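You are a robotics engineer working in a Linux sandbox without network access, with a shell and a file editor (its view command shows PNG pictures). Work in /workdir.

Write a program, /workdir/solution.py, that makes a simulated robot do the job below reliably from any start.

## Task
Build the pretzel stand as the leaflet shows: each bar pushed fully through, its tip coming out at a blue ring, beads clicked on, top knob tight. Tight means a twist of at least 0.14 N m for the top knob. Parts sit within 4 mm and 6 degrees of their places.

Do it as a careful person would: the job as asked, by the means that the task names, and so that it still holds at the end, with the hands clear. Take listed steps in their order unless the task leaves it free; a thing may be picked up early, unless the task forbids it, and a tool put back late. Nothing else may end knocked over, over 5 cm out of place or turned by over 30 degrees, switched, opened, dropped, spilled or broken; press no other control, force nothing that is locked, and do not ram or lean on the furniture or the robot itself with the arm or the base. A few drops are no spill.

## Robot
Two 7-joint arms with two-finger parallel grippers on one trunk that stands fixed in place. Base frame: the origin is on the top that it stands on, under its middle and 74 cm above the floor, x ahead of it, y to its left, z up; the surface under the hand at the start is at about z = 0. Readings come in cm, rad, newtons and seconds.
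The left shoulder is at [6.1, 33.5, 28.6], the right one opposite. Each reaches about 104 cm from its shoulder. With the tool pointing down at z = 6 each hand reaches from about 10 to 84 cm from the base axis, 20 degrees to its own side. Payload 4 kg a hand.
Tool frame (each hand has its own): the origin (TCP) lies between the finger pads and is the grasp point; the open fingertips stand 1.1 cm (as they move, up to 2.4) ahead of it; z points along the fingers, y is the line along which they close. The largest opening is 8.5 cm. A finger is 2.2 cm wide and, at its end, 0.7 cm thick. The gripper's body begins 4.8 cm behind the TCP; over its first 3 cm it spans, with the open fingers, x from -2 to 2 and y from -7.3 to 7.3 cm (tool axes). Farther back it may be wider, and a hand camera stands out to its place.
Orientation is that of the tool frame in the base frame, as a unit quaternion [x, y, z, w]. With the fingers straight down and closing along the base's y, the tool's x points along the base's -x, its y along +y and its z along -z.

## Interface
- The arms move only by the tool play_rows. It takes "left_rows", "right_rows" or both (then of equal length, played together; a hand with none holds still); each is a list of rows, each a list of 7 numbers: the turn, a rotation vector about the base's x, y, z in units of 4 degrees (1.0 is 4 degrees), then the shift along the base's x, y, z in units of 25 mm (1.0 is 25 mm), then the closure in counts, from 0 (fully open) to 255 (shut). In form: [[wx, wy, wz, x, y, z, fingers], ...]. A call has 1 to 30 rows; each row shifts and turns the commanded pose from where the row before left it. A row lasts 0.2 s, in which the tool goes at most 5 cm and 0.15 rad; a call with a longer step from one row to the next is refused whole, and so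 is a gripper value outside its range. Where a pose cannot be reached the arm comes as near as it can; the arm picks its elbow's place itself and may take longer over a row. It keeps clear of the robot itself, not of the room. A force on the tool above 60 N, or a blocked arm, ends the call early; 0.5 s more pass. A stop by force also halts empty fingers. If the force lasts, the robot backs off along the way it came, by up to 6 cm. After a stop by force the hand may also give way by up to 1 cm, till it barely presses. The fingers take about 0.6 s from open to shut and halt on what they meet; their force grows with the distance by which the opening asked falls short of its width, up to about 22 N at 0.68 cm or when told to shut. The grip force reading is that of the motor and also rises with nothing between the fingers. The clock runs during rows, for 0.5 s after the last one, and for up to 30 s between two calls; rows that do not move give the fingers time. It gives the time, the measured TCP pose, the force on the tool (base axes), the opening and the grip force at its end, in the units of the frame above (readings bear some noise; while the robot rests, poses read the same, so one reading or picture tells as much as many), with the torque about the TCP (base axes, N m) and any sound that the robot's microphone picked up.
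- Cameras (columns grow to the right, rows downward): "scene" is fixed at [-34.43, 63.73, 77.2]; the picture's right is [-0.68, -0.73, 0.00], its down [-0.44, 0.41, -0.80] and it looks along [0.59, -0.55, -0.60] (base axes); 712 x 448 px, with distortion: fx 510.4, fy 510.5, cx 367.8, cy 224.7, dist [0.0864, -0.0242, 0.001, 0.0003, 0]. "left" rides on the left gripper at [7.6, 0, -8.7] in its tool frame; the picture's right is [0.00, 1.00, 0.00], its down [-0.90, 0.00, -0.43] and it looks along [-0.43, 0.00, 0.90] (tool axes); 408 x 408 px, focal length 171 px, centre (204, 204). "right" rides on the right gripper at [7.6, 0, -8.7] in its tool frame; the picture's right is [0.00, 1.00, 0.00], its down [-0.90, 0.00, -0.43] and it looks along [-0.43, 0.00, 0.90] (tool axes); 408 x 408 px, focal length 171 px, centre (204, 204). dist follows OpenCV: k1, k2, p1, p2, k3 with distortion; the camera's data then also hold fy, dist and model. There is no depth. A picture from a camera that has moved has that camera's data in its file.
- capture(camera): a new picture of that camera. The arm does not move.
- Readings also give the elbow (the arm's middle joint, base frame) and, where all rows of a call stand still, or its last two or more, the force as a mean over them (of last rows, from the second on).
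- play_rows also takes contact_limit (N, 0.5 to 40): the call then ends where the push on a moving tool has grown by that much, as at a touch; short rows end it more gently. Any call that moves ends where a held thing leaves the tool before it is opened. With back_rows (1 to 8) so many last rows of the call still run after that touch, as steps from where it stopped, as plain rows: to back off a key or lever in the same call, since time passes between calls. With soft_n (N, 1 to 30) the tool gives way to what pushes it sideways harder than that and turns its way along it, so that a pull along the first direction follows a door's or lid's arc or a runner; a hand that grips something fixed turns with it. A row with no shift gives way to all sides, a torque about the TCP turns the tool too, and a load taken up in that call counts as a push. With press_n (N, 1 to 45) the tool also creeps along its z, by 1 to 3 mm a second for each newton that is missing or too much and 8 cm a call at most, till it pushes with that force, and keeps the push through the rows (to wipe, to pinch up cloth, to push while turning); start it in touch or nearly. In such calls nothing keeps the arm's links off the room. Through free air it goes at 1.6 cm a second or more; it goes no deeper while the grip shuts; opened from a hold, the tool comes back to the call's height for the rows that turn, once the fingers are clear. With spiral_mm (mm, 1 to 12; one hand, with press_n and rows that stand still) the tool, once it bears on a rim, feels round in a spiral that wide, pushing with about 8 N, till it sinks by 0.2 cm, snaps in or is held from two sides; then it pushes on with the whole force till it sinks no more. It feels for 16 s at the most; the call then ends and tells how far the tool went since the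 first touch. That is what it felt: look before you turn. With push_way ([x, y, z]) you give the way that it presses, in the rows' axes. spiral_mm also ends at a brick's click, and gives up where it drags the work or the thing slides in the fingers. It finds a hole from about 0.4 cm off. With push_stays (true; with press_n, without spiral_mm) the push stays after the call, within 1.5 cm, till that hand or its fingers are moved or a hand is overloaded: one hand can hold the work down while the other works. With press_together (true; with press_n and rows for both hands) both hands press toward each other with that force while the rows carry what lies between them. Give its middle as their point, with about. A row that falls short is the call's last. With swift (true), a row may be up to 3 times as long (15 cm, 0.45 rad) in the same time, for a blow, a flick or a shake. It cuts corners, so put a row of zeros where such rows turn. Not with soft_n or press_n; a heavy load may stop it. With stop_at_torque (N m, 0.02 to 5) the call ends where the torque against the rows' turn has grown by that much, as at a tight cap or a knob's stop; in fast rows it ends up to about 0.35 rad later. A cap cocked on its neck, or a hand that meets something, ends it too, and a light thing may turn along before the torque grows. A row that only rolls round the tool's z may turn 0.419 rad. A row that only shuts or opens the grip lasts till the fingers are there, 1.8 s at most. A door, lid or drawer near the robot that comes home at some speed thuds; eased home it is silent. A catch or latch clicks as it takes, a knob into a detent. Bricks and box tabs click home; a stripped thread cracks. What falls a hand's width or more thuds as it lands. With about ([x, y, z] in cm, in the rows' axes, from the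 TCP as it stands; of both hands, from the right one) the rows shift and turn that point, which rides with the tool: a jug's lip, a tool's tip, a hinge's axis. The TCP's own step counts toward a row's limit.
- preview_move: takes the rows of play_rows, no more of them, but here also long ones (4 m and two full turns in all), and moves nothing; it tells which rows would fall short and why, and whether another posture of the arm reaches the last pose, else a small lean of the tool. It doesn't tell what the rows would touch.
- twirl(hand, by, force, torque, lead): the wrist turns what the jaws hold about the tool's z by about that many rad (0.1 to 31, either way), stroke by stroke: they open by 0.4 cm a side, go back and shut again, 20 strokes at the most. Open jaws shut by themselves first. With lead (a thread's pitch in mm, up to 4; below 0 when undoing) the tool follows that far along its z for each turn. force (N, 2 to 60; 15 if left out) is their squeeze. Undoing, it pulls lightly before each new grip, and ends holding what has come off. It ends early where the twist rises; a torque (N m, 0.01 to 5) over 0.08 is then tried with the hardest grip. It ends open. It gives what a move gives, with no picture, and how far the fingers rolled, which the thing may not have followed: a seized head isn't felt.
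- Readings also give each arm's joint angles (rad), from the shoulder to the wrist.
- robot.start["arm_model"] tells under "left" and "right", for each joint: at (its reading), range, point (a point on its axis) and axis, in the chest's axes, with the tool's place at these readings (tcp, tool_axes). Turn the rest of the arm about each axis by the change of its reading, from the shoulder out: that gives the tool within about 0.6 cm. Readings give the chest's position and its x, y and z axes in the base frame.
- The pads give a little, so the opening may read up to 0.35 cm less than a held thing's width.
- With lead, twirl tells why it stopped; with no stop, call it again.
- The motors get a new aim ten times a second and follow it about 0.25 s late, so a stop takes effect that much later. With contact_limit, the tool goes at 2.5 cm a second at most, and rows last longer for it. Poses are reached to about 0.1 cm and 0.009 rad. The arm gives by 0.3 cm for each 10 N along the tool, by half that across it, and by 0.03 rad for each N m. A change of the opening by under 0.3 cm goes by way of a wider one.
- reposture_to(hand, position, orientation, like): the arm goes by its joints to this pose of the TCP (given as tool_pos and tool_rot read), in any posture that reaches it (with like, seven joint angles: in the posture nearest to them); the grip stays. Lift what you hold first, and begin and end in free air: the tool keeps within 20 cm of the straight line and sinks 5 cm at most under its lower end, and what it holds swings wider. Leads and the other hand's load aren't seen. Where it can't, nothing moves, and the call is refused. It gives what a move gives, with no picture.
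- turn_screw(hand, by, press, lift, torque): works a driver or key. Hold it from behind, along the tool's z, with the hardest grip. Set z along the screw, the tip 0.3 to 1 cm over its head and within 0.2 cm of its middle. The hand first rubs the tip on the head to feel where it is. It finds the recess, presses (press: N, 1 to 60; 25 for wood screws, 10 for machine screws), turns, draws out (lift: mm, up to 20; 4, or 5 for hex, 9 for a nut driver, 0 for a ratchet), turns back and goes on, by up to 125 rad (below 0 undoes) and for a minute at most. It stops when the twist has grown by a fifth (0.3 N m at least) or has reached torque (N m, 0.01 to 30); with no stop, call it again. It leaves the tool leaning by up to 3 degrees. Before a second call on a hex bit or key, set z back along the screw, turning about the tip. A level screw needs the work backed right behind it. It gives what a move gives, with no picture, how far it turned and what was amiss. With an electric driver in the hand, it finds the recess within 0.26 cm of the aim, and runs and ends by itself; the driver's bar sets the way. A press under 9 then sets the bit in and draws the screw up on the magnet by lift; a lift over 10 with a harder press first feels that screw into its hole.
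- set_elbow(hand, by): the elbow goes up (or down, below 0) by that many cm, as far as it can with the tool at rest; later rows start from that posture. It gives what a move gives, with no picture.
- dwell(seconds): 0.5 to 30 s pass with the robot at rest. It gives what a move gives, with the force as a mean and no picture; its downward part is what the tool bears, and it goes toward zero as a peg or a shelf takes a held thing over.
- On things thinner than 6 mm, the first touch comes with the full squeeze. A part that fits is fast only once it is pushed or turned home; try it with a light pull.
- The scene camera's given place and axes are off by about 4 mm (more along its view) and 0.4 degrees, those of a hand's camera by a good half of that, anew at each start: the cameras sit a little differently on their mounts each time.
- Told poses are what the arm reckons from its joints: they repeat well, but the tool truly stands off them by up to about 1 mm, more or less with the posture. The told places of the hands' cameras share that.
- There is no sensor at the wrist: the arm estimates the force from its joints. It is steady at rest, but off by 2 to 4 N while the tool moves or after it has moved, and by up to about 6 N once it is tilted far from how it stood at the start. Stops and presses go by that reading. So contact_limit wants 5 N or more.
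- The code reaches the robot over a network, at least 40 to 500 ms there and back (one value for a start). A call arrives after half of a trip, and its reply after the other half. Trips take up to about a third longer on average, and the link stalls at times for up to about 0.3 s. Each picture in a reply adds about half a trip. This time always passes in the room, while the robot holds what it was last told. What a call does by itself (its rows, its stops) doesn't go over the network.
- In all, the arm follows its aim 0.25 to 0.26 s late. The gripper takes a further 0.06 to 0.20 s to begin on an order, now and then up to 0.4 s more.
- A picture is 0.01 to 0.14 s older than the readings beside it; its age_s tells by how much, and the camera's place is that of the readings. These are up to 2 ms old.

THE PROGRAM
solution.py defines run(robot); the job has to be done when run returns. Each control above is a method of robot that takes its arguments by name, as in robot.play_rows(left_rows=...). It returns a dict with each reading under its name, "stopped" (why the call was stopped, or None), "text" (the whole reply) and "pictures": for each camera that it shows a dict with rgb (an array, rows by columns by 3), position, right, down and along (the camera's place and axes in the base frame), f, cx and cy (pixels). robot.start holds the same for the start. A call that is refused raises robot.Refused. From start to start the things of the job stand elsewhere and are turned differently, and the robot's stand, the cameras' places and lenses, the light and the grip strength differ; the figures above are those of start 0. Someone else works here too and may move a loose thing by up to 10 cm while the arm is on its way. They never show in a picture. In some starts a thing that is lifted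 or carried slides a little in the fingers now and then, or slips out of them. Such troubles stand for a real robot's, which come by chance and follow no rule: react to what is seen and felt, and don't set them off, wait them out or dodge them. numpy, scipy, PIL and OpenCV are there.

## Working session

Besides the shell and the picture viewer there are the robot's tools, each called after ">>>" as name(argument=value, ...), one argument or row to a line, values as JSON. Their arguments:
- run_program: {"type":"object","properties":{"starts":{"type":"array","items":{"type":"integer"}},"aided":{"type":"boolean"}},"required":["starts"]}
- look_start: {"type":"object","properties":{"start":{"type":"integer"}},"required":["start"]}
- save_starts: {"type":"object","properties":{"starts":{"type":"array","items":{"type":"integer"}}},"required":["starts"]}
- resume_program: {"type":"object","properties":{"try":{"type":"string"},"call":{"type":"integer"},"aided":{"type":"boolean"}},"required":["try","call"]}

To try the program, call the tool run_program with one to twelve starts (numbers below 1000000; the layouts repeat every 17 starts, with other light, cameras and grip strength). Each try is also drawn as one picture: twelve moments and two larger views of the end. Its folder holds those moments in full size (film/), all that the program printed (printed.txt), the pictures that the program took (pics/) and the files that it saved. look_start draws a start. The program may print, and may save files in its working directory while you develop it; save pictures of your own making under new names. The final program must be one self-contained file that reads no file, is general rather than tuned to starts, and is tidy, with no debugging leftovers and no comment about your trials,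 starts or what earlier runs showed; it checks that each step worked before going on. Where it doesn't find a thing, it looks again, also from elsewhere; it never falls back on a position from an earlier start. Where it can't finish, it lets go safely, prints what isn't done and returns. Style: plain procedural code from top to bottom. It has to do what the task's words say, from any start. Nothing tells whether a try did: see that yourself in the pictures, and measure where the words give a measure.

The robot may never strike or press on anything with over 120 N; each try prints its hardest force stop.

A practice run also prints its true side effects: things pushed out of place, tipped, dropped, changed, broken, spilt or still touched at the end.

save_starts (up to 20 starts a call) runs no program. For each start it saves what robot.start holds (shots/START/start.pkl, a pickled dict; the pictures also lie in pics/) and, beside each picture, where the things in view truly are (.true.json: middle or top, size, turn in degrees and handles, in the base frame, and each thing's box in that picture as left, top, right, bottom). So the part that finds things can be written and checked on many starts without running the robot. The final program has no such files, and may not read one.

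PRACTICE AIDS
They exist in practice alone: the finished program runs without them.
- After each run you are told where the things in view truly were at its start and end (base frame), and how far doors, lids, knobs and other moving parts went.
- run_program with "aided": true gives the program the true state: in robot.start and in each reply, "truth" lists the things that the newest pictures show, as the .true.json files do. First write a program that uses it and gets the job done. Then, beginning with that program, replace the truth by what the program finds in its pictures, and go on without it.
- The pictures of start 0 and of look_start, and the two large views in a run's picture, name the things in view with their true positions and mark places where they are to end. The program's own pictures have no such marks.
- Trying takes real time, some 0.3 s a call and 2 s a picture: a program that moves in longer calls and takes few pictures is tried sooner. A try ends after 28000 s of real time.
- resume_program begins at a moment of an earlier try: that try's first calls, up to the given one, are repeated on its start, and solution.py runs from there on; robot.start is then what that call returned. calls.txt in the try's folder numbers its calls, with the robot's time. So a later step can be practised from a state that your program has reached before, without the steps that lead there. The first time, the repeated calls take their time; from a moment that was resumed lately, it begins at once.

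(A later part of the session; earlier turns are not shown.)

```bash
cd /workdir && ls && cat mk.sh && cat core.py
```

```text
__pycache__
arm.py
core.py
dbg.py
e1.py
e2.py
e3.py
e3lib.py
e4.py
e5.py
e6.py
e7.py
e8.py
exp.py
job.py
lib0.py
mk.sh
old
pics
runs
see.py
shots
solution.py
st.py
start0
state_.py
t1.py
tmp
#!/bin/bash
cd /workdir; cat "$@" > solution.py; python3 -m py_compile solution.py && echo built
"""Builds the pretzel stand: post into the foot, four bars with their beads, then the top knob.

Lengths are in cm, angles in degrees unless they are joint angles. A pose is a 4 x 4 matrix.
"""
from functools import cache, partial
from itertools import islice, product

import cv2
import numpy as np
from scipy.spatial.distance import cdist
from scipy.spatial.transform import Rotation

X, Y, Z = np.eye(3)
HANDS = ("left", "right")


class Record:
    """A bundle of named values."""

    def __init__(self, **values):
        vars(self).update(values)


class Trouble(Exception):
    """A step did not work out."""


# ---------------------------------------------------------------- geometry

def unit(v):
    return np.asarray(v, float) / np.linalg.norm(v)


def shift(*v):
    pose = np.eye(4)
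    pose[:3, 3] = np.hstack(v)
    return pose


def turn(axis, degrees):
    pose = np.eye(4)
    pose[:3, :3] = Rotation.from_rotvec(unit(axis) * np.radians(degrees)).as_matrix()
    return pose


def frame(origin, z, x):
    """The pose at origin whose z axis is z and whose x axis comes nearest to x."""
    z = unit(z)
    x = unit(x - z * np.dot(x, z))
    pose = shift(origin)
    pose[:3, :3] = np.column_stack([x, np.cross(z, x), z])
    return pose


def nudge(step):
    """The pose change for three shifts and a rotation vector in rad."""
    pose = shift(step[:3])
    pose[:3, :3] = Rotation.from_rotvec(step[3:]).as_matrix()
    return pose


def inverse(pose):
    return np.linalg.inv(pose)


def apply(pose, points):
    return np.asarray(points, float) @ pose[:3, :3].T + pose[:3, 3]


def gap(a, b):
    """The shift and the rotation vector (rad) that lead from pose a to pose b, in base axes."""
    return b[:3, 3] - a[:3, 3], Rotation.from_matrix(b[:3, :3] @ a[:3, :3].T).as_rotvec()


def heading(v):
    return np.degrees(np.arctan2(v[1], v[0]))


def level(degrees):
    return turn(Z, degrees)[:3, 0]


# ---------------------------------------------------------------- the parts, as sets of convex pieces

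def box(xs, ys, zs):
    return np.array([[x, y, z] for x in xs for y in ys for z in zs], float)


def lathe(*profile, sides=32):
    """The corners of a turned piece about z, from (z, radius) pairs."""
    angles = np.arange(sides) * 2 * np.pi / sides
    return np.array([[r * np.cos(a), r * np.sin(a), z] for z, r in profile for a in angles])


def ovoid(radius, half_length):
    return lathe(*[(half_length * np.sin(a), radius * np.cos(a)) for a in np.linspace(-1.4, 1.4, 11)])


def piece(colour, corners, facing=None):
    """A convex solid, or with facing a flat mark that is seen from that side only."""
    return Record(colour=colour, corners=corners, facing=facing)


HOLE_HEIGHTS = (10.5, 14.5, 18.5, 22.5)
ENTRY_SIDES = (0, -90, 180, 90)


def entry(k):
    """The plain mouth of hole k in the post's frame, with z leading in and x up."""
    out = level(ENTRY_SIDES[k])
    return frame(1.5 * out + HOLE_HEIGHTS[k] * Z, -out, Z)


def hole_marks():
    marks = []
    for k in range(4):
        way = entry(k)[:3, 2]
        marks.append(piece("dark", apply(entry(k), lathe((0.15, 0.55))), -way))
        marks.append(piece("blue", apply(entry(k), lathe((3.0, 1.28))), way))
        marks.append(piece("wood", apply(entry(k), lathe((3.0, 0.72))), way))
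    return marks


SHAPES = {
    "foot": [piece("wood", lathe((0, 6.3), (-0.47, 7.27), (-0.83, 7.46), (-1.26, 7.5), sides=64)),
             piece("dark", box((-1.03, 1.03), (-1.03, 1.03), (-0.13,)), Z)],
    "post": [piece("wood", box((-1.5, 1.5), (-1.5, 1.5), (0, 25))),
             piece("wood", box((-1, 1), (-1, 1), (-2.2, 0))),
             piece("wood", lathe((25, 0.3), (25.9, 0.3)))] + hole_marks(),
    "bar": [piece("wood", lathe((0, 0.5), (10.5, 0.5))), piece("wood", lathe((10.5, 0.32), (11.5, 0.32))),
            piece("wood", lathe((-7.5, 0.75), (0, 0.75))), piece("wood", ovoid(1.14, 1.23) - 8.42 * Z)],
    "bead": [piece("blue", lathe((-1.05, 0.73), (-0.53, 1.05), (0.03, 1.12), (0.6, 0.96), (1.05, 0.45))),
             piece("dark", lathe((-0.9, 0.37)), -Z)],
    "knob": [piece("brown", lathe((-1.8, 1.22), (-1.4, 1.53), (-0.8, 1.69), (-0.1, 1.65), (0.6, 1.45), (1.3, 0.95), (1.8, 0.2)))],
}


# ---------------------------------------------------------------- fitting shapes to pictures

TINTS = {"wood": (1, 0, -1), "brown": (1, 0, -1), "blue": (-1, 0, 1), "dark": (-0.6, -0.4, 0)}


def project(view, points):
    local = apply(inverse(view.pose), points)
    return view.centre + view.focal * local[:, :2] / np.maximum(local[:, 2:], 0.5), local[:, 2]


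def sample(image, pixels):
    pixels = pixels.astype(np.float32)
    return cv2.remap(image, pixels[..., 0], pixels[..., 1], cv2.INTER_LINEAR, borderMode=cv2.BORDER_REPLICATE)


def cover(view, solids):
    """Notes in the view how near these convex solids are, so that what lies behind them counts as hidden."""
    for corners in solids:
        pixels, depth = project(view, corners)
        if depth.max() > 1:
            mask = np.zeros(view.cover.shape, np.uint8)
            cv2.fillConvexPoly(mask, cv2.convexHull(np.round(pixels).astype(np.int32)), 1)
            np.minimum(view.cover, depth.min(), out=view.cover, where=cv2.dilate(mask, np.ones((3, 3))) > 0)


def outline(view, part, pose):
    """The outline of one piece in a picture: its polygon, and points along it with their outward normals."""
    corners = apply(pose, part.corners)
    pixels, depth = project(view, corners)
    if part.facing is not None and pose[:3, :3] @ part.facing @ unit(view.pose[:3, 3] - corners.mean(0)) < 0.25:
        return None
    if depth.max() < 1 or (pixels.max(0) < 0).any() or (pixels.min(0) > view.rgb.shape[1::-1]).any():
        return None
    ring = cv2.convexHull(pixels.astype(np.float32), returnPoints=False)[:, 0]
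    ring = np.append(ring, ring[0])
    sides = np.diff(pixels[ring], axis=0)
    lengths = np.maximum(np.linalg.norm(sides, axis=1), 1e-6)
    normals = np.column_stack([sides[:, 1], -sides[:, 0]]) / lengths[:, None]
    run = np.append(0, np.cumsum(lengths))
    at = np.arange(0.5, run[-1], max(1.5, run[-1] / 400))
    side = np.searchsorted(run, at) - 1
    points = np.column_stack([np.interp(at, run, column) for column in corners[ring].T])
    return Record(part=part, corners=pixels[ring[:-1]], sides=normals, near=depth.min(), points=points,
                  normals=normals[side], bounds=np.hstack([pixels.min(0), pixels.max(0)]).tolist())


def overlap(a, b):
    return all(a.bounds[k] < b.bounds[k + 2] + 2 and b.bounds[k] < a.bounds[k + 2] + 2 for k in (0, 1))


def covers(shape, pixels, margin):
    return (pixels @ shape.sides.T - (shape.corners * shape.sides).sum(1)).max(1) < margin


def find_edges(view, colour, pixels, normals, reach):
    """How far along each normal the picture steps out of this colour, and how strongly."""
    steps = np.arange(-reach - 1.5, reach + 1.6, 0.5)
    profile = sample(view.rgb, pixels[:, None] + steps[:, None] * normals[:, None]) @ TINTS[colour]
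    fall = profile[:, :-4] - profile[:, 4:]
    steps = steps[2:-2]
    peaks = (fall[:, 1:-1] >= fall[:, :-2]) & (fall[:, 1:-1] >= fall[:, 2:])
    score = peaks * fall[:, 1:-1] * np.exp(-0.5 * (steps[1:-1] / reach) ** 2)
    rows, best = np.arange(len(pixels)), score.argmax(1) + 1
    before, peak, after = (fall[rows, best + k] for k in (-1, 0, 1))
    offset = steps[best] + np.clip(0.25 * (after - before) / np.maximum(2 * peak - before - after, 1e-3), -0.5, 0.5)
    return offset, np.where(score.max(1) > 0, peak, 0)


def measure(view, things, others, reach):
    """For each piece of the things: its outline points in sight, their pull in space, and the edges found there."""
    shapes = [(thing, outline(view, part, thing.pose)) for thing in [*things, *others] for part in thing.shape]
    shapes = [(thing, shape) for thing, shape in shapes if shape]
    for thing, shape in shapes:
        if thing not in things:
            break
        pixels, depth = project(view, shape.points)
        shown = (depth > 2) & (pixels > 3).all(1) & (pixels < np.array(view.rgb.shape[1::-1]) - 4).all(1)
        shown &= sample(view.cover, pixels[None])[0] > depth
        for owner, other in shapes:
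            bears_mark = shape.part.facing is not None and owner is thing and other.part is thing.shape[0]
            if other is shape or other.part.facing is not None or bears_mark or not overlap(shape, other):
                continue
            behind = other.near > depth if other.part.colour != shape.part.colour else np.zeros(len(depth), bool)
            shown &= behind | ~covers(other, pixels + shape.normals, 0.8)
        if shown.any():
            pixels, depth, normals = pixels[shown], depth[shown], shape.normals[shown]
            offset, strength = find_edges(view, shape.part.colour, pixels, normals, reach)
            slope = np.column_stack([normals * view.focal, -((pixels - view.centre) * normals).sum(1)]) / depth[:, None]
            yield Record(thing=thing, part=shape.part, points=shape.points[shown], pixels=pixels, normals=normals,
                         pull=slope @ view.pose[:3, :3].T, offset=offset, strength=strength)


def leverage(pose, points, pull):
    """How the offsets change with a small shift and turn of a body, in its own axes."""
    local = pull @ pose[:3, :3]
    return np.hstack([local, np.cross(apply(inverse(pose), points), local)])


def fit(views, doubts, others=(), reaches=(6, 4, 3, 2, 2, 1.5, 1.5)):
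    """Moves things and camera mounts till the things' outlines lie on the pictures' edges. Others may hide them.

    The doubts tell for each body how far it may be off in its own six ways (cm, degrees). Each thing gets a match:
    the share of its outline that the pictures confirm.
    """
    things = [body for body in doubts if body.shape]
    others = [thing for thing in others if thing not in doubts]
    slot = {body: slice(6 * k, 6 * k + 6) for k, body in enumerate(doubts)}
    prior = 1 / np.maximum(np.array([*doubts.values()]) * np.repeat([1, np.pi / 180], 3), 1e-6).ravel() ** 2
    moved = np.zeros(len(prior))
    for reach in reaches:
        rows, edges = [], []
        for view in views:
            view.pose = view.base @ view.mount.pose
            for edge in measure(view, things, others, reach):
                row = np.zeros((len(edge.offset), len(prior)))
                row[:, slot[edge.thing]] = leverage(edge.thing.pose, edge.points, edge.pull)
                if view.mount in slot:
                    row[:, slot[view.mount]] = -leverage(view.pose, edge.points, edge.pull)
                rows.append(row)
                edges.append(edge)
        if not edges:
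            break
        rows, offset = np.vstack(rows), np.hstack([edge.offset for edge in edges])
        trust = np.clip(np.hstack([edge.strength for edge in edges]) / 25 - 0.2, 0, 1)
        step = np.zeros(len(prior))
        for width in (reach, reach / 2, reach / 3):
            weight = trust / (1 + ((offset - rows @ step) / width) ** 2) ** 2
            step = np.linalg.solve(rows.T * weight @ rows + np.diag(prior), rows.T @ (weight * offset) - prior * moved)
        moved += step
        for body in doubts:
            body.pose = body.pose @ nudge(step[slot[body]])
    for thing in things:
        good = [(edge.strength > 8) & (abs(edge.offset) < 1) for edge in edges if edge.thing is thing]
        thing.match = sum(g.sum() for g in good) / max(sum(len(g) for g in good), 20)
    for view in views:
        view.pose = view.base @ view.mount.pose
```

```bash
cd /workdir && cat arm.py
```

```text
# ---------------------------------------------------------------- the robot's state

state = Record()
MOUNT = frame([7.6, 0, -8.7], [-0.43, 0, 0.9028], Y)


def other(hand):
    return HANDS[hand == "left"]


def call(name, **arguments):
    reply = getattr(state.robot, name)(**arguments)
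    if "left_tool_pos" in reply:
        state.reading = reply
        state.snapped |= "snap" in str(reply.get("heard"))
        for hand, load in state.load.items():
            if load:
                load.pose = tool(hand) @ load.in_hand
    return reply


def read(hand, name):
    return np.array(state.reading[f"{hand}_{name}"], float)


def tool(hand):
    pose = shift(read(hand, "tool_pos"))
    pose[:3, :3] = Rotation.from_quat(read(hand, "tool_rot")).as_matrix()
    return pose


def fingertip(opening):
    """How far the fingertips stand ahead of the TCP."""
    return np.sqrt(33.05 - (opening / 2 - 0.55) ** 2) - 3.3


# ---------------------------------------------------------------- reach and clearance

def kinematics(hand, postures):
    """The joints' points and axes and the tool's pose, for each posture."""
    arm, chest = state.arms[hand], state.chest
    pose = np.tile(np.eye(4), (len(postures), 1, 1))
    points, axes = [], []
    for point, axis, angle in zip(arm["point"] + chest, np.array(arm["axis"]), (postures - arm["at"]).T):
        points.append(pose[:, :3, :3] @ point + pose[:, :3, 3])
        axes.append(pose[:, :3, :3] @ axis)
        joint = np.tile(np.eye(4), (len(postures), 1, 1))
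        joint[:, :3, :3] = Rotation.from_rotvec(np.outer(angle, unit(axis))).as_matrix()
        joint[:, :3, 3] = point - joint[:, :3, :3] @ point
        pose = pose @ joint
    x, _, z = np.array(arm["tool_axes"])
    return np.stack(points, 1), np.stack(axes, 1), pose @ frame(arm["tcp"] + chest, z, x)


def solve(hand, goals, postures, rounds):
    """Postures that reach the goals, found from the given ones with the upper arm's roll kept; and which do."""
    for _ in range(rounds):
        points, axes, pose = kinematics(hand, postures)
        miss = np.hstack([(goals[:, :3, 3] - pose[:, :3, 3]) / 30,
                          Rotation.from_matrix(goals[:, :3, :3] @ pose[:, :3, :3].transpose(0, 2, 1)).as_rotvec()])
        effect = np.concatenate([np.cross(axes, pose[:, None, :3, 3] - points) / 30, axes], 2)
        effect[:, 2] = 0
        step = (effect @ np.linalg.solve(effect.transpose(0, 2, 1) @ effect + 1e-3 * np.eye(6), miss[..., None]))[..., 0]
        postures = postures + step * np.minimum(1, 0.5 / (abs(step).max(1, keepdims=True) + 1e-9))
    return postures, np.linalg.norm(miss, axis=1) < 0.005


def first_postures(hand, goals):
    """Elbow-up postures for the goals: several elbow swings, with the wrist either way over."""
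    swings = np.array([0, 0.45, -0.45, 0.9, -0.9, 1.35, -1.35])
    owner = np.repeat(np.arange(len(goals)), len(swings))
    arm = state.arms[hand]
    wrist = apply_all(goals[owner], np.array([[0, 0, -31.0]]))[:, 0] - arm["point"][0]
    seeds = np.tile([0, 0.5, 0, 1.6, 0, 1.0, 0], (len(owner), 1))
    seeds[:, 0] = np.arctan2(wrist[:, 1], wrist[:, 0]) * arm["axis"][0][2]
    seeds[:, 2] = np.tile(swings, len(goals))
    postures, reached = solve(hand, goals[owner], seeds, 22)
    postures, owner = postures[reached], owner[reached]
    flipped = postures * [1, 1, 1, 1, 1, -1, 1] + np.pi * np.array([0, 0, 0, 0, 1, 0, 1])
    return (np.vstack([postures, flipped]) + np.pi) % (2 * np.pi) - np.pi, np.tile(owner, 2)


def apply_all(poses, points):
    return points @ poses[:, :3, :3].transpose(0, 2, 1) + poses[:, None, :3, 3]


def chain_of_balls(a, b, radius, count):
    return np.column_stack([np.linspace(a, b, count), np.full(count, radius)])


def placed(pose, balls):
    return np.column_stack([apply(pose, balls[:, :3]), balls[:, 3]])


def hand_balls(opening):
    half, tip = opening / 2, fingertip(opening)
    sided = np.array([[0, half + 0.35, tip - 1, 1.0], [0, half + 1.4, tip - 4.3, 1.7], [0, 4.3, -6.3, 2.3], [5.5, 2.6, -15.5, 2.4]])
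    return np.vstack([sided, sided * [1, -1, 1, 1], [[0, 0, -7, 2.3], [-4.3, 0, -10, 2.3], [8.2, 0, -9.9, 1.9], [0, 0, -12.5, 4.2]],
                      chain_of_balls(-17 * Z, -27 * Z, 4.3, 3)])


def arm_balls(hand, postures, opening, load=None):
    """The arm as balls (centres for each posture, radii): upper arm and forearm first, then the hand and its load."""
    points, _, pose = kinematics(hand, postures)
    links = [points[:, a, None] + np.linspace(start, 1, 6)[:, None] * (points[:, b] - points[:, a])[:, None]
             for a, b, start in ((1, 3, 0.15), (3, 5, 0.17))]
    balls = hand_balls(opening)
    if load:
        balls = np.vstack([balls, placed(load.in_hand, load.balls)])
    return np.concatenate([*links, apply_all(pose, balls[:, :3])], 1), np.hstack([np.full(6, 5.8), np.full(6, 5.2), balls[:, 3]])


BALLS = {
    "foot": np.array([[*(radius * level(a) - 1.5 * Z), 1.9] for radius, step in ((5.7, 24), (2.7, 60)) for a in range(0, 360, step)]),
    "post": chain_of_balls(-0.7 * Z, 24.2 * Z, 1.9, 13),
    "bar": np.vstack([chain_of_balls(0.7 * Z, 11 * Z, 0.6, 9), chain_of_balls(-0.6 * Z, -7 * Z, 0.8, 6), [[0, 0, -8.55, 1.15]]]),
    "bead": np.array([[0, 0, 0, 1.15]]),
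    "knob": np.array([[0, 0, 0, 1.8]]),
}
TRUNK = np.vstack([[[0, 0, 2, 5.5], [4, 0, 10, 4.5], [-5, 0, 10, 4.5]], chain_of_balls(14 * Z, 100 * Z, 3.0, 22)])


def shoulders():
    return np.vstack([chain_of_balls([*state.arms[hand]["point"][0][:2], 2], state.arms[hand]["point"][1] + state.chest, 5.5, 7)
                      for hand in HANDS] + [[[*(state.arms[hand]["point"][1] + state.chest), 7]] for hand in HANDS])


def obstacles(hand, absent=()):
    """All that this hand must keep off, as balls. The other arm counts with some room to spare."""
    balls = [placed(thing.pose, thing.balls) for thing in state.things if thing not in absent and thing is not state.load[hand]]
    if other(hand) not in absent:
        centres, radii = arm_balls(other(hand), read(other(hand), "joint angles")[None], read(other(hand), "opening"))
        balls.append(np.column_stack([centres[0], radii + np.clip(radii - 2, 0, 1.5)]))
    return np.vstack([*balls, state.clutter, TRUNK])


def distances(centres, radii, balls):
    return np.array([(cdist(points, balls[:, :3]) - balls[:, 3]).min(1) for points in centres]) - radii


def plane(normal, point):
    return np.append(unit(normal), unit(normal) @ point)


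def outside(planes, points):
    """How far points lie outside the convex space behind these planes."""
    return (points @ planes[:, :3].T - planes[:, 3]).max(-1)


def clearance(hand, postures, balls, opening, load=None):
    """The least free space round the arm, for each posture."""
    centres, radii = arm_balls(hand, postures, opening, load)
    room = np.minimum(-outside(state.room, centres), outside(state.leaflet, centres)) - radii + 0.2 * (radii < 1.2)
    upper_arm = np.linalg.norm(centres[:, 12:, None] - centres[:, None, :4], axis=-1).min(-1) - radii[12:] - 6.5
    return np.hstack([room, distances(centres, radii, balls), distances(centres[:, 8:], radii[8:], shoulders()), upper_arm]).min(1)


def within_limits(hand, postures):
    low, high = np.array(state.arms[hand]["range"]).T
    margin = np.array([0.2, 0.2, 0.2, 0.08, 0.2, 0.1, 0.2])
    return ((postures > low + margin) & (postures < high - margin)).all(1) & (postures[:, 3] > 0.3)


def rank(hand, options, touched=(), absent=(), opening=None, spare=0):
    """Sorts out the options that the arm can follow with so much room to spare, best first.

    An option has a cost and a course of poses. The arm travels to the first one, which must stand clear of all
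    that is not absent, and goes straight through the others, where it may meet the touched things.
    """
    opening = read(hand, "opening") if opening is None else opening
    courses = np.array([option.course for option in options])
    first, owner = first_postures(hand, courses[:, 0])
    postures, free = first, np.full(len(first), np.inf)
    for k in range(courses.shape[1]):
        keep = within_limits(hand, postures) & (free > spare)
        if k and keep.any():
            postures, reached = solve(hand, courses[owner, k], postures, 8)
            keep &= reached & within_limits(hand, postures)
        first, owner, postures, free = first[keep], owner[keep], postures[keep], free[keep]
        if not keep.any():
            return []
        free = np.minimum(free, clearance(hand, postures, obstacles(hand, [*absent, *touched]), opening) if k else
                          clearance(hand, postures, obstacles(hand, absent), opening, state.load[hand]) - 0.3)
    cost = (np.array([option.cost for option in options])[owner] + 0.6 * abs(first[:, 2]) + 0.5 * (first[:, 5] < 0)
            + 0.15 * abs(first - read(hand, "joint angles")).sum(1) - 0.3 * np.minimum(free, 3)
            + state.random.uniform(0, state.variety, len(options))[owner])
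    return [Record(**vars(options[owner[k]]), posture=first[k]) for k in np.argsort(cost) if free[k] > spare]


def between(postures, step):
    """The postures along a path through these, at most step (rad) apart."""
    legs = [np.linspace(a, b, int(abs(b - a).max() / step) + 2)[1:] for a, b in zip(postures, postures[1:])]
    return np.vstack(legs)


def find_way(hand, goal):
    """A free path of postures to this one, or None."""
    start, balls, opening, load = read(hand, "joint angles"), obstacles(hand), read(hand, "opening"), state.load[hand]
    ends = np.array([start, goal])
    at_ends = clearance(hand, ends, balls, opening, load)
    count = 500
    shares = np.sort(state.random.uniform(-0.1, 1.1, (count, 2, 1)), axis=1)
    spread = np.linspace(0.05, 1, count)[:, None, None] * [0.6, 0.5, 0.4, 0.5, 0.6, 0.6, 0.7]
    vias = start + shares * (goal - start) + spread * (state.random.normal(size=(count, 2, 7)) - [0, 0.8, 0, 0, 0, 0, 0])
    paths = [ends] + [np.array([start, *pair, goal]) for pair in vias if within_limits(hand, pair).all()]
    for spare, path in product((2.5, 1.2), paths):
        for step in (0.3, 0.03):
            postures = between(path, step)
            wanted = np.minimum(spare, (at_ends - 0.1 + 4 * abs(postures[:, None] - ends).max(2)).min(1))
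            if (clearance(hand, postures, balls, opening, load) < wanted).any():
                break
        else:
            return path
    return None


# ---------------------------------------------------------------- moving

HIGH = 40


def travel(hand, goal, pose=None):
    """Takes the arm through free air to a posture. Tells whether it got there."""
    path = find_way(hand, goal)
    if path is None:
        return False
    legs = between(path, 1.0)
    poses = kinematics(hand, legs)[2]
    poses[-1] = poses[-1] if pose is None else pose
    for posture, pose in zip(legs, poses):
        try:
            reply = call("reposture_to", hand=hand, position=pose[:3, 3].tolist(), like=posture.tolist(),
                         orientation=Rotation.from_matrix(pose[:3, :3]).as_quat().tolist())
        except state.robot.Refused:
            return False
        check_load(hand)
        if reply["stopped"] or abs(read(hand, "joint angles") - posture).max() > 0.6:
            return False
    return True


def choices(hand, options, **details):
    """The options that the arm can follow, worked out in batches from the cheapest on."""
    options = sorted(options, key=lambda option: option.cost)
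    for k in range(0, len(options), 48):
        yield from rank(hand, options[k:k + 48], **details)[:4]


def go(hand, options, **details):
    """Takes the arm to the start of the best option that it can follow, and returns that option."""
    for option in islice(choices(hand, options, **details), 8):
        if travel(hand, option.posture, option.course[0]):
            return option
    raise Trouble(f"the {hand} arm finds no way to its place")


def park(hand):
    """Takes the hand high up and out to its own side."""
    side, shoulder = 1 if hand == "left" else -1, [*state.arms[hand]["point"][0][:2], HIGH]
    go(hand, [Record(cost=abs(a - 15) / 10 + reach / 8, course=[frame(shoulder + reach * level(side * a), -Z, level(b))])
              for a in range(-75, 46, 15) for reach in (25, 33) for b in range(0, 360, 30)])


def play(hand, rows, **options):
    reply = call("play_rows", **{f"{hand}_rows": [[*map(float, row), state.closure[hand]] for row in rows]}, **options)
    check_load(hand)
    return reply


def glide(hand, way, twist=(0, 0, 0), pace=1.5, limit=15):
    """Shifts and turns the tool's aim evenly, by at most pace cm a row. Tells whether it met less than limit N."""
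    count = int(np.ceil(max(np.linalg.norm(way) / pace, np.linalg.norm(twist) / 0.08, 1)))
    row = np.hstack([np.degrees(twist) / 4, np.divide(way, 2.5)]) / count
    guard = {"contact_limit": limit} if limit else {}
    return not any(play(hand, [row] * min(30, count - k), **guard)["stopped"] for k in range(0, count, 30))


def move(hand, goal, limit=15):
    """A straight move that must get to its goal without meeting anything."""
    if not glide(hand, *gap(tool(hand), goal), limit=limit) or np.linalg.norm(gap(tool(hand), goal)[0]) > 0.7:
        raise Trouble(f"the {hand} hand was stopped on its way")


def settle(hand, goal):
    """Brings the tool as exactly to a near pose as its joints' friction lets it."""
    for _ in range(4):
        way, twist = gap(tool(hand), goal)
        if np.linalg.norm(way) > 0.07 or np.linalg.norm(twist) > 0.007:
            move(hand, goal)


def withdraw(hand, by=6):
    glide(hand, -by * tool(hand)[:3, 2])


def open_to(hand, width):
    state.load[hand] = None
    closure = round((8.5 - width) * 30)
    if closure != state.closure[hand]:
        state.closure[hand] = closure
        play(hand, np.zeros((1, 6)))


def shut_on(hand, width):
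    open_to(hand, 0)
    if not -0.55 < read(hand, "opening") - width < 0.35:
        raise Trouble(f"the {hand} hand did not get hold of its part")


def check_load(hand):
    load = state.load[hand]
    if load and read(hand, "opening") < load.width - 0.6:
        state.load[hand] = None
        state.things.remove(load)
        raise Trouble(f"the {load.kind} slipped out of the {hand} hand")


def look(hand):
    """A picture from a hand's camera, placed by the tool's pose and the camera's mount."""
    picture = call("capture", camera=hand)["pictures"][hand]
    view = Record(hand=hand, rgb=picture["rgb"].astype(np.float32), base=tool(hand) @ MOUNT, mount=state.mount[hand],
                  centre=np.array([picture["cx"], picture["cy"]]) - 0.5, focal=picture["f"])
    view.pose = view.base @ view.mount.pose
    view.cover = np.full(view.rgb.shape[:2], 1000, np.float32)
    view.cover[280:] = 0
    balls = [TRUNK, shoulders()]
    for owner in HANDS:
        cover(view, [apply(tool(owner), corners) for corners in finger_boxes(read(owner, "opening"))])
        centres, radii = arm_balls(owner, read(owner, "joint angles")[None], read(owner, "opening"))
        balls.append(np.column_stack([centres[0], radii])[:12 if owner == hand else None])
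    cover(view, [ball[:3] + ovoid(ball[3], ball[3])[::3] * 1.1 for ball in np.vstack(balls) if ball[3] > 1.8])
    return view


def finger_boxes(opening):
    half, tip = opening / 2, fingertip(opening)
    for side in (1, -1):
        yield box((-1.1, 1.1), (side * half, side * (half + 0.7)), (tip - 3.75, tip))
        yield box((-1.4, 1.4), (side * (half + 0.7), side * (half + 1.4)), (tip - 6, tip - 1))
        yield box((-2, 2), (side * (half + 0.2), side * 6.5), (-9, tip - 4))
```

```bash
cd /workdir && cat see.py
```

```text
# ---------------------------------------------------------------- the table from above

CELL = 0.3
CELLS = np.stack(np.meshgrid(np.arange(-30, 90, CELL), np.arange(-80, 85, CELL), 0.0, indexing="ij"), -1)[:, :, 0]


def colours(view, height):
    """A view laid onto a level plane: which cells show, and which have each colour, as judged against the table."""
    pixels, depth = project(view, (CELLS + height * Z).reshape(-1, 3))
    pixels, depth = pixels.reshape(*CELLS.shape[:2], 2), depth.reshape(CELLS.shape[:2])
    shown = (depth > 2) & (pixels > 1).all(-1) & (pixels < np.array(view.rgb.shape[1::-1]) - 2).all(-1)
    shown &= sample(view.cover, pixels) > depth
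    red, _, blue = np.log(sample(cv2.GaussianBlur(view.rgb, (0, 0), 0.7), pixels) + 3).transpose(2, 0, 1)
    if view.hand not in state.table_tone:
        state.table_tone[view.hand] = np.percentile((red - blue)[shown & (abs(CELLS[..., 0] - 28) < 17) & (abs(CELLS[..., 1]) < 35)], 25)
    tones, places = np.dstack([red - blue, red]), CELLS + Z
    warmth, light = red - blue - state.table_tone[view.hand], 0 * red
    for _ in range(3):
        table = (shown & (abs(warmth) < 0.07))[::5, ::5]
        if table.sum() > 200:
            trend = np.linalg.lstsq(places[::5, ::5][table], tones[::5, ::5][table], rcond=None)[0]
            warmth, light = (tones - places @ trend).transpose(2, 0, 1)
    return shown, {"table": abs(warmth) < 0.07, "blue": warmth < -0.35, "warm": warmth > 0.3, "light": (warmth > 0.25) & (light > -0.05)}


def shares(views, height):
    """For each colour and cell, the share of the views showing that cell which see this colour there."""
    seen, sums = np.zeros(CELLS.shape[:2], np.float32), {}
    for view in views:
        shown, masks = colours(view, height)
        seen += shown
        sums = {colour: sums.get(colour, 0) + (mask & shown).astype(np.float32) for colour, mask in masks.items()}
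    return {colour: np.where(seen > 0, total / np.maximum(seen, 1), np.nan) for colour, total in sums.items()}


def largest_patch(mask, width):
    """The cells of the largest patch that is at least this wide."""
    mask = cv2.morphologyEx(mask.astype(np.uint8), cv2.MORPH_OPEN, np.ones((int(width / CELL) | 1,) * 2))
    count, labels, sizes, _ = cv2.connectedComponentsWithStats(mask)
    if count < 2:
        raise Trouble("the table and the leaflet cannot be made out")
    return CELLS[labels == 1 + sizes[1:, cv2.CC_STAT_AREA].argmax()][::7]


def straight_side(points, headings):
    """Of these outward headings, the one along which the points end in the longest straight edge."""
    reaches = (points @ level(a) for a in headings)
    return level(headings[np.argmax([(reach > np.percentile(reach, 99.8) - 1.5).sum() for reach in reaches])])


def find_room(seen):
    """The table stands in a corner: walls run along its far and right sides."""
    points = largest_patch(seen["table"] > 0.6, 3)
    ahead = straight_side(points, np.arange(-65, 25, 0.5))
    sides = [ahead, np.cross(ahead, Z), -ahead, np.cross(Z, ahead)]
    state.table = np.array([[*side, max((points @ side).max(), (shoulders()[:, :3] @ side).max() + 10)] for side in sides])
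    state.room = np.vstack([state.table + np.outer([-1.5, -1.5, 25, 30], [0, 0, 0, 1]), plane(-Z, 0 * Z), plane(Z, 100 * Z)])


def find_leaflet(seen):
    """The leaflet leans back from its front edge; the arms keep out of the wedge behind that."""
    paper = cv2.blur(((seen["table"] < 0.25) & (seen["warm"] < 0.6)).astype(np.float32), (7, 7)) > 0.5
    points = largest_patch(paper & (outside(state.table, CELLS) < -1), 4)
    front = straight_side(points, heading(state.table[2]) + np.arange(-40, 40, 0.5))
    along, edge = np.cross(front, Z), (points @ front).max() * front
    ends = points[(edge - points) @ front < 6] @ along
    state.leaflet = np.array([plane(front + 0.5 * Z, edge), plane(Z, 27 * Z),
                              [*along, max(ends.max(), ends.min() + 42) + 1], [*-along, 1 - ends.min()]])


# ---------------------------------------------------------------- finding the parts

LYING = frame([0, 0, 0], X, Z)
KINDS = {
    "foot": Record(colour="warm", rests=[shift(0, 0, 3)], headings=[0], doubt=[1, 1, 0, 0, 0, 10], least=0.5,
                   variants=[turn(Z, a) for a in range(0, 90, 22)]),
    "post": Record(colour="warm", rests=[shift(-11.4, 0, 1.5) @ LYING], headings=range(0, 180, 3), least=0.55,
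                   doubt=[0.5, 0.5, 1, 3, 2, 0.5], width=3.0, opening=5.5, hand="right",
                   variants=[end @ turn(Z, a) for end in (np.eye(4), shift(0, 0, 22.8) @ turn(X, 180)) for a in range(0, 360, 90)]),
    "bar": Record(colour="light", rests=[shift(-1, 0, 1.6) @ LYING], headings=range(0, 360, 4), least=0.6,
                  doubt=[0.5, 0.5, 1, 3, 2, 0], width=1.5, opening=3.5, hand="left",
                  variants=[np.eye(4), shift(0, 0, 1.9) @ turn(X, 180)]),
    "knob": Record(colour="warm", rests=[shift(0, 0, 1.8)], headings=[0], least=0.45,
                   doubt=[1, 1, 0.05, 0, 0, 0], width=3.4, opening=5.2, hand="right", variants=[np.eye(4)]),
    "bead": Record(colour="blue", rests=[shift(0, 0, 1.05), shift(0, 0, 4.1)], headings=[0], least=0.3,
                   doubt=[1, 1, 0.05, 0, 0, 0], width=2.25, opening=4.0, hand="right", variants=[np.eye(4)]),
}
SEATS = [("post", np.eye(4)),
         *[(kind, entry(k) @ shift(0, 0, depth)) for k in range(4) for kind, depth in (("bar", 0), ("bead", 11.5))],
         ("knob", shift(0, 0, 26.8))]
STAND_DOUBT = [0.3, 0.3, 0.1, 0.7, 0.7, 2]
LOOKOUTS = [((36, 20), (36, -20)), ((14, 10), (24, -45)), ((36, 50), (52, -25))]


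def new_thing(kind, pose):
    return Record(kind=kind, shape=SHAPES[kind], balls=BALLS[kind], pose=pose, match=0, upright=False)


def copy(thing, **changes):
    return Record(**{**vars(thing), **changes})


def loose(kind):
    return [thing for thing in state.things if thing.kind == kind and thing is not state.stand and thing not in state.seated]


def neighbours(thing):
    """What else may stand in the way of seeing this thing."""
    return [near for near in state.things if near is not thing
            and (near is state.stand or np.linalg.norm(near.pose[:2, 3] - thing.pose[:2, 3]) < 25)]


def footprint(kind, pose, corner=CELLS[0, 0], size=CELLS.shape[:2], margin=0.0):
    """The cells that a part covers when seen from straight above."""
    mask = np.zeros(size, np.uint8)
    for part in SHAPES[kind]:
        cells = (apply(pose, part.corners) - corner)[:, 1::-1] / CELL
        cv2.fillConvexPoly(mask, cv2.convexHull(np.round(cells * 16).astype(np.int32)), 1, shift=4)
    return cv2.distanceTransform(1 - mask, cv2.DIST_L2, 3) * CELL <= margin


def likely_poses(kind, layers, taken):
    """Resting poses in which this kind of part fills its outline with its colour and has none around it, best first."""
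    about = KINDS[kind]
    half = int(abs(apply(about.rests[0], np.vstack([part.corners for part in SHAPES[kind]]))[:, :2]).max() / CELL) + 8
    best, which, poses = np.zeros(taken.shape, np.float32), np.zeros(taken.shape, int), []
    for rest in about.rests:
        share = np.nan_to_num(layers(rest[2, 3])[about.colour], nan=0.2) * ~taken
        for pose in (turn(Z, a) @ rest for a in about.headings):
            body, rim, ring = (footprint(kind, pose, -half * CELL, (2 * half + 1,) * 2, margin) for margin in (0, 0.5, 1.4))
            score = cv2.filter2D(share, -1, (body / body.sum() - (ring & ~rim) / (ring & ~rim).sum()).astype(np.float32))
            which[score > best], best = len(poses), np.maximum(best, score)
            poses.append(pose)
    while (best * ~taken).max() > 0.35:
        cell = np.unravel_index((best * ~taken).argmax(), best.shape)
        pose = shift(CELLS[cell]) @ poses[which[cell]]
        best[footprint(kind, pose, margin=0.6)] = 0
        yield pose


def best_fit(thing, poses, views, doubt, others=()):
    """Of a thing's fits from several first guesses, the one that the pictures confirm best."""
    trials = [copy(thing, pose=pose) for pose in poses]
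    for trial in trials:
        fit(views, {trial: doubt}, others)
    return max(trials, key=lambda trial: trial.match)


def find_parts(kind, count, views, layers, taken):
    """Adds to the known things up to count parts of this kind, lying on cells that are not yet taken."""
    about = KINDS[kind]
    for pose in islice(likely_poses(kind, layers, taken), count + 3 if count else 0):
        guess = new_thing(kind, pose)
        thing = best_fit(guess, [pose @ variant for variant in about.variants], views, about.doubt, neighbours(guess))
        if thing.match > about.least:
            state.things.append(thing)
            taken |= footprint(kind, thing.pose, margin=0.8)
        if len(loose(kind)) == count:
            break
    return loose(kind)


def find_stand(views):
    """Finds the post in the foot, and those parts of the step in hand that sit at their places already."""
    known = state.stand or new_thing("post", state.foot.pose)
    base = frame(state.foot.pose[:3, 3], Z, known.pose[:3, 0])
    stand = best_fit(known, [base @ turn(Z, a) for a in range(0, 360, 45)], views, [0.3, 0.3, 0.05, 0.3, 0.3, 15], [state.foot])
    if stand.match < 0.5:
        return
    state.stand = stand
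    state.things.append(stand)
    state.secured = max(state.secured, 1)
    for kind, seat in SEATS[state.secured:state.secured + 2]:
        seat = state.seated[0].pose @ shift(0, 0, 11.5) if state.seated else stand.pose @ seat
        depths = range(-9, 1) if kind == "bar" else (0, 0.6)
        part = best_fit(new_thing(kind, seat), [seat @ shift(0, 0, d) for d in depths], views, [0.1, 0.1, 0.5, 1, 1, 0], state.things)
        if part.match < 0.55:
            break
        state.seated.append(part)
        state.things.append(part)


def find_things(views):
    """Makes out the room and all parts anew. Tells whether none is missing."""
    before, layers = state.things, cache(partial(shares, views))
    find_room(layers(0))
    find_leaflet(layers(0))
    taken = (outside(state.table, CELLS) > 0) | (outside(state.leaflet, CELLS) < 0)
    state.things, state.seated = [], []
    if find_parts("foot", 1, views, layers, taken):
        state.foot, = state.things
        if state.stand or not find_parts("post", 1, views, layers, taken):
            find_stand(views)
    if not loose("post") and state.stand not in state.things:
        state.things += [thing for thing in before if thing is state.stand]
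        return False
    if state.stand:
        views = [copy(view, cover=view.cover.copy()) for view in views]
        for view, thing in product(views, [state.stand, *state.seated]):
            cover(view, [apply(thing.pose, part.corners) for part in thing.shape if part.facing is None])
        layers = cache(partial(shares, views))
    due = [kind for kind, _ in SEATS[state.secured + len(state.seated):]]
    found = [len(find_parts(kind, due.count(kind), views, layers, taken)) == due.count(kind) for kind in ("bar", "knob", "bead")]
    for thing in state.things:
        thing.upright = not state.troubles or any(old.upright and np.linalg.norm(old.pose[:3, 3] - thing.pose[:3, 3]) < 0.6 for old in before)
    cells = CELLS[::4, ::4][((layers(1.05)["warm"] > 0.6) & ~taken)[::4, ::4]]
    state.clutter = np.column_stack([cells + 0.4 * Z, np.full(len(cells), 0.7)])
    return all(found)


def look_round(hand, spot):
    """Pictures all round from over this spot or near it, between which only the wrist rolls."""
    park(other(hand))
    steps = [[x, y, 0] for x in range(-18, 19, 6) for y in range(-18, 19, 6)]
    option = go(hand, [Record(cost=np.linalg.norm(step) / 2, way=way,
                              course=[frame(np.add(spot, step), -Z, level(a + way * b)) for b in range(0, 289, 36)])
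                       for step in steps for way in (1, -1) for a in range(0, 360, 30)])
    views = [look(hand)]
    for _ in range(4):
        play(hand, [[0, 0, option.way * 6, 0, 0, 0]] * 3)
        views.append(look(hand))
    return views


def calibrate(hand):
    """Finds how the camera sits on the hand, by rolling it close over the foot and the post."""
    post, = loose("post")
    views = look_round(hand, [*(state.foot.pose[:2, 3] + apply(post.pose, [0, 0, 11.4])[:2]) / 2, 14])
    doubts = {copy(thing): KINDS[thing.kind].doubt for thing in state.things if thing is not post}
    doubts[copy(post)] = [0, 1, 1, 3, 0, 0]
    fit(views, {**doubts, state.mount[hand]: [0.3] * 6}, reaches=(8, 8, 6, 4, 3, 2, 2, 1.5, 1.5))
    if max(thing.match for thing in doubts if thing.kind in ("foot", "post")) < 0.7:
        state.mount[hand].pose = np.eye(4)
        raise Trouble(f"the {hand} camera could not be checked against the parts")
    state.mount[hand].known = True


def survey():
    """Looks over the table, from further places as long as a part is missing."""
    views = []
    for spots in LOOKOUTS:
        for hand, spot in zip(HANDS, spots):
            views += look_round(hand, [*spot, HIGH])
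        complete = find_things(views)
        unknown = [hand for hand in HANDS[::-1] if not state.mount[hand].known]
        if unknown and loose("post"):
            for hand in unknown:
                calibrate(hand)
            complete = find_things(views)
        if complete:
            break
    if not loose("post") and state.stand not in state.things:
        raise Trouble("the foot or the post is not to be seen")
```

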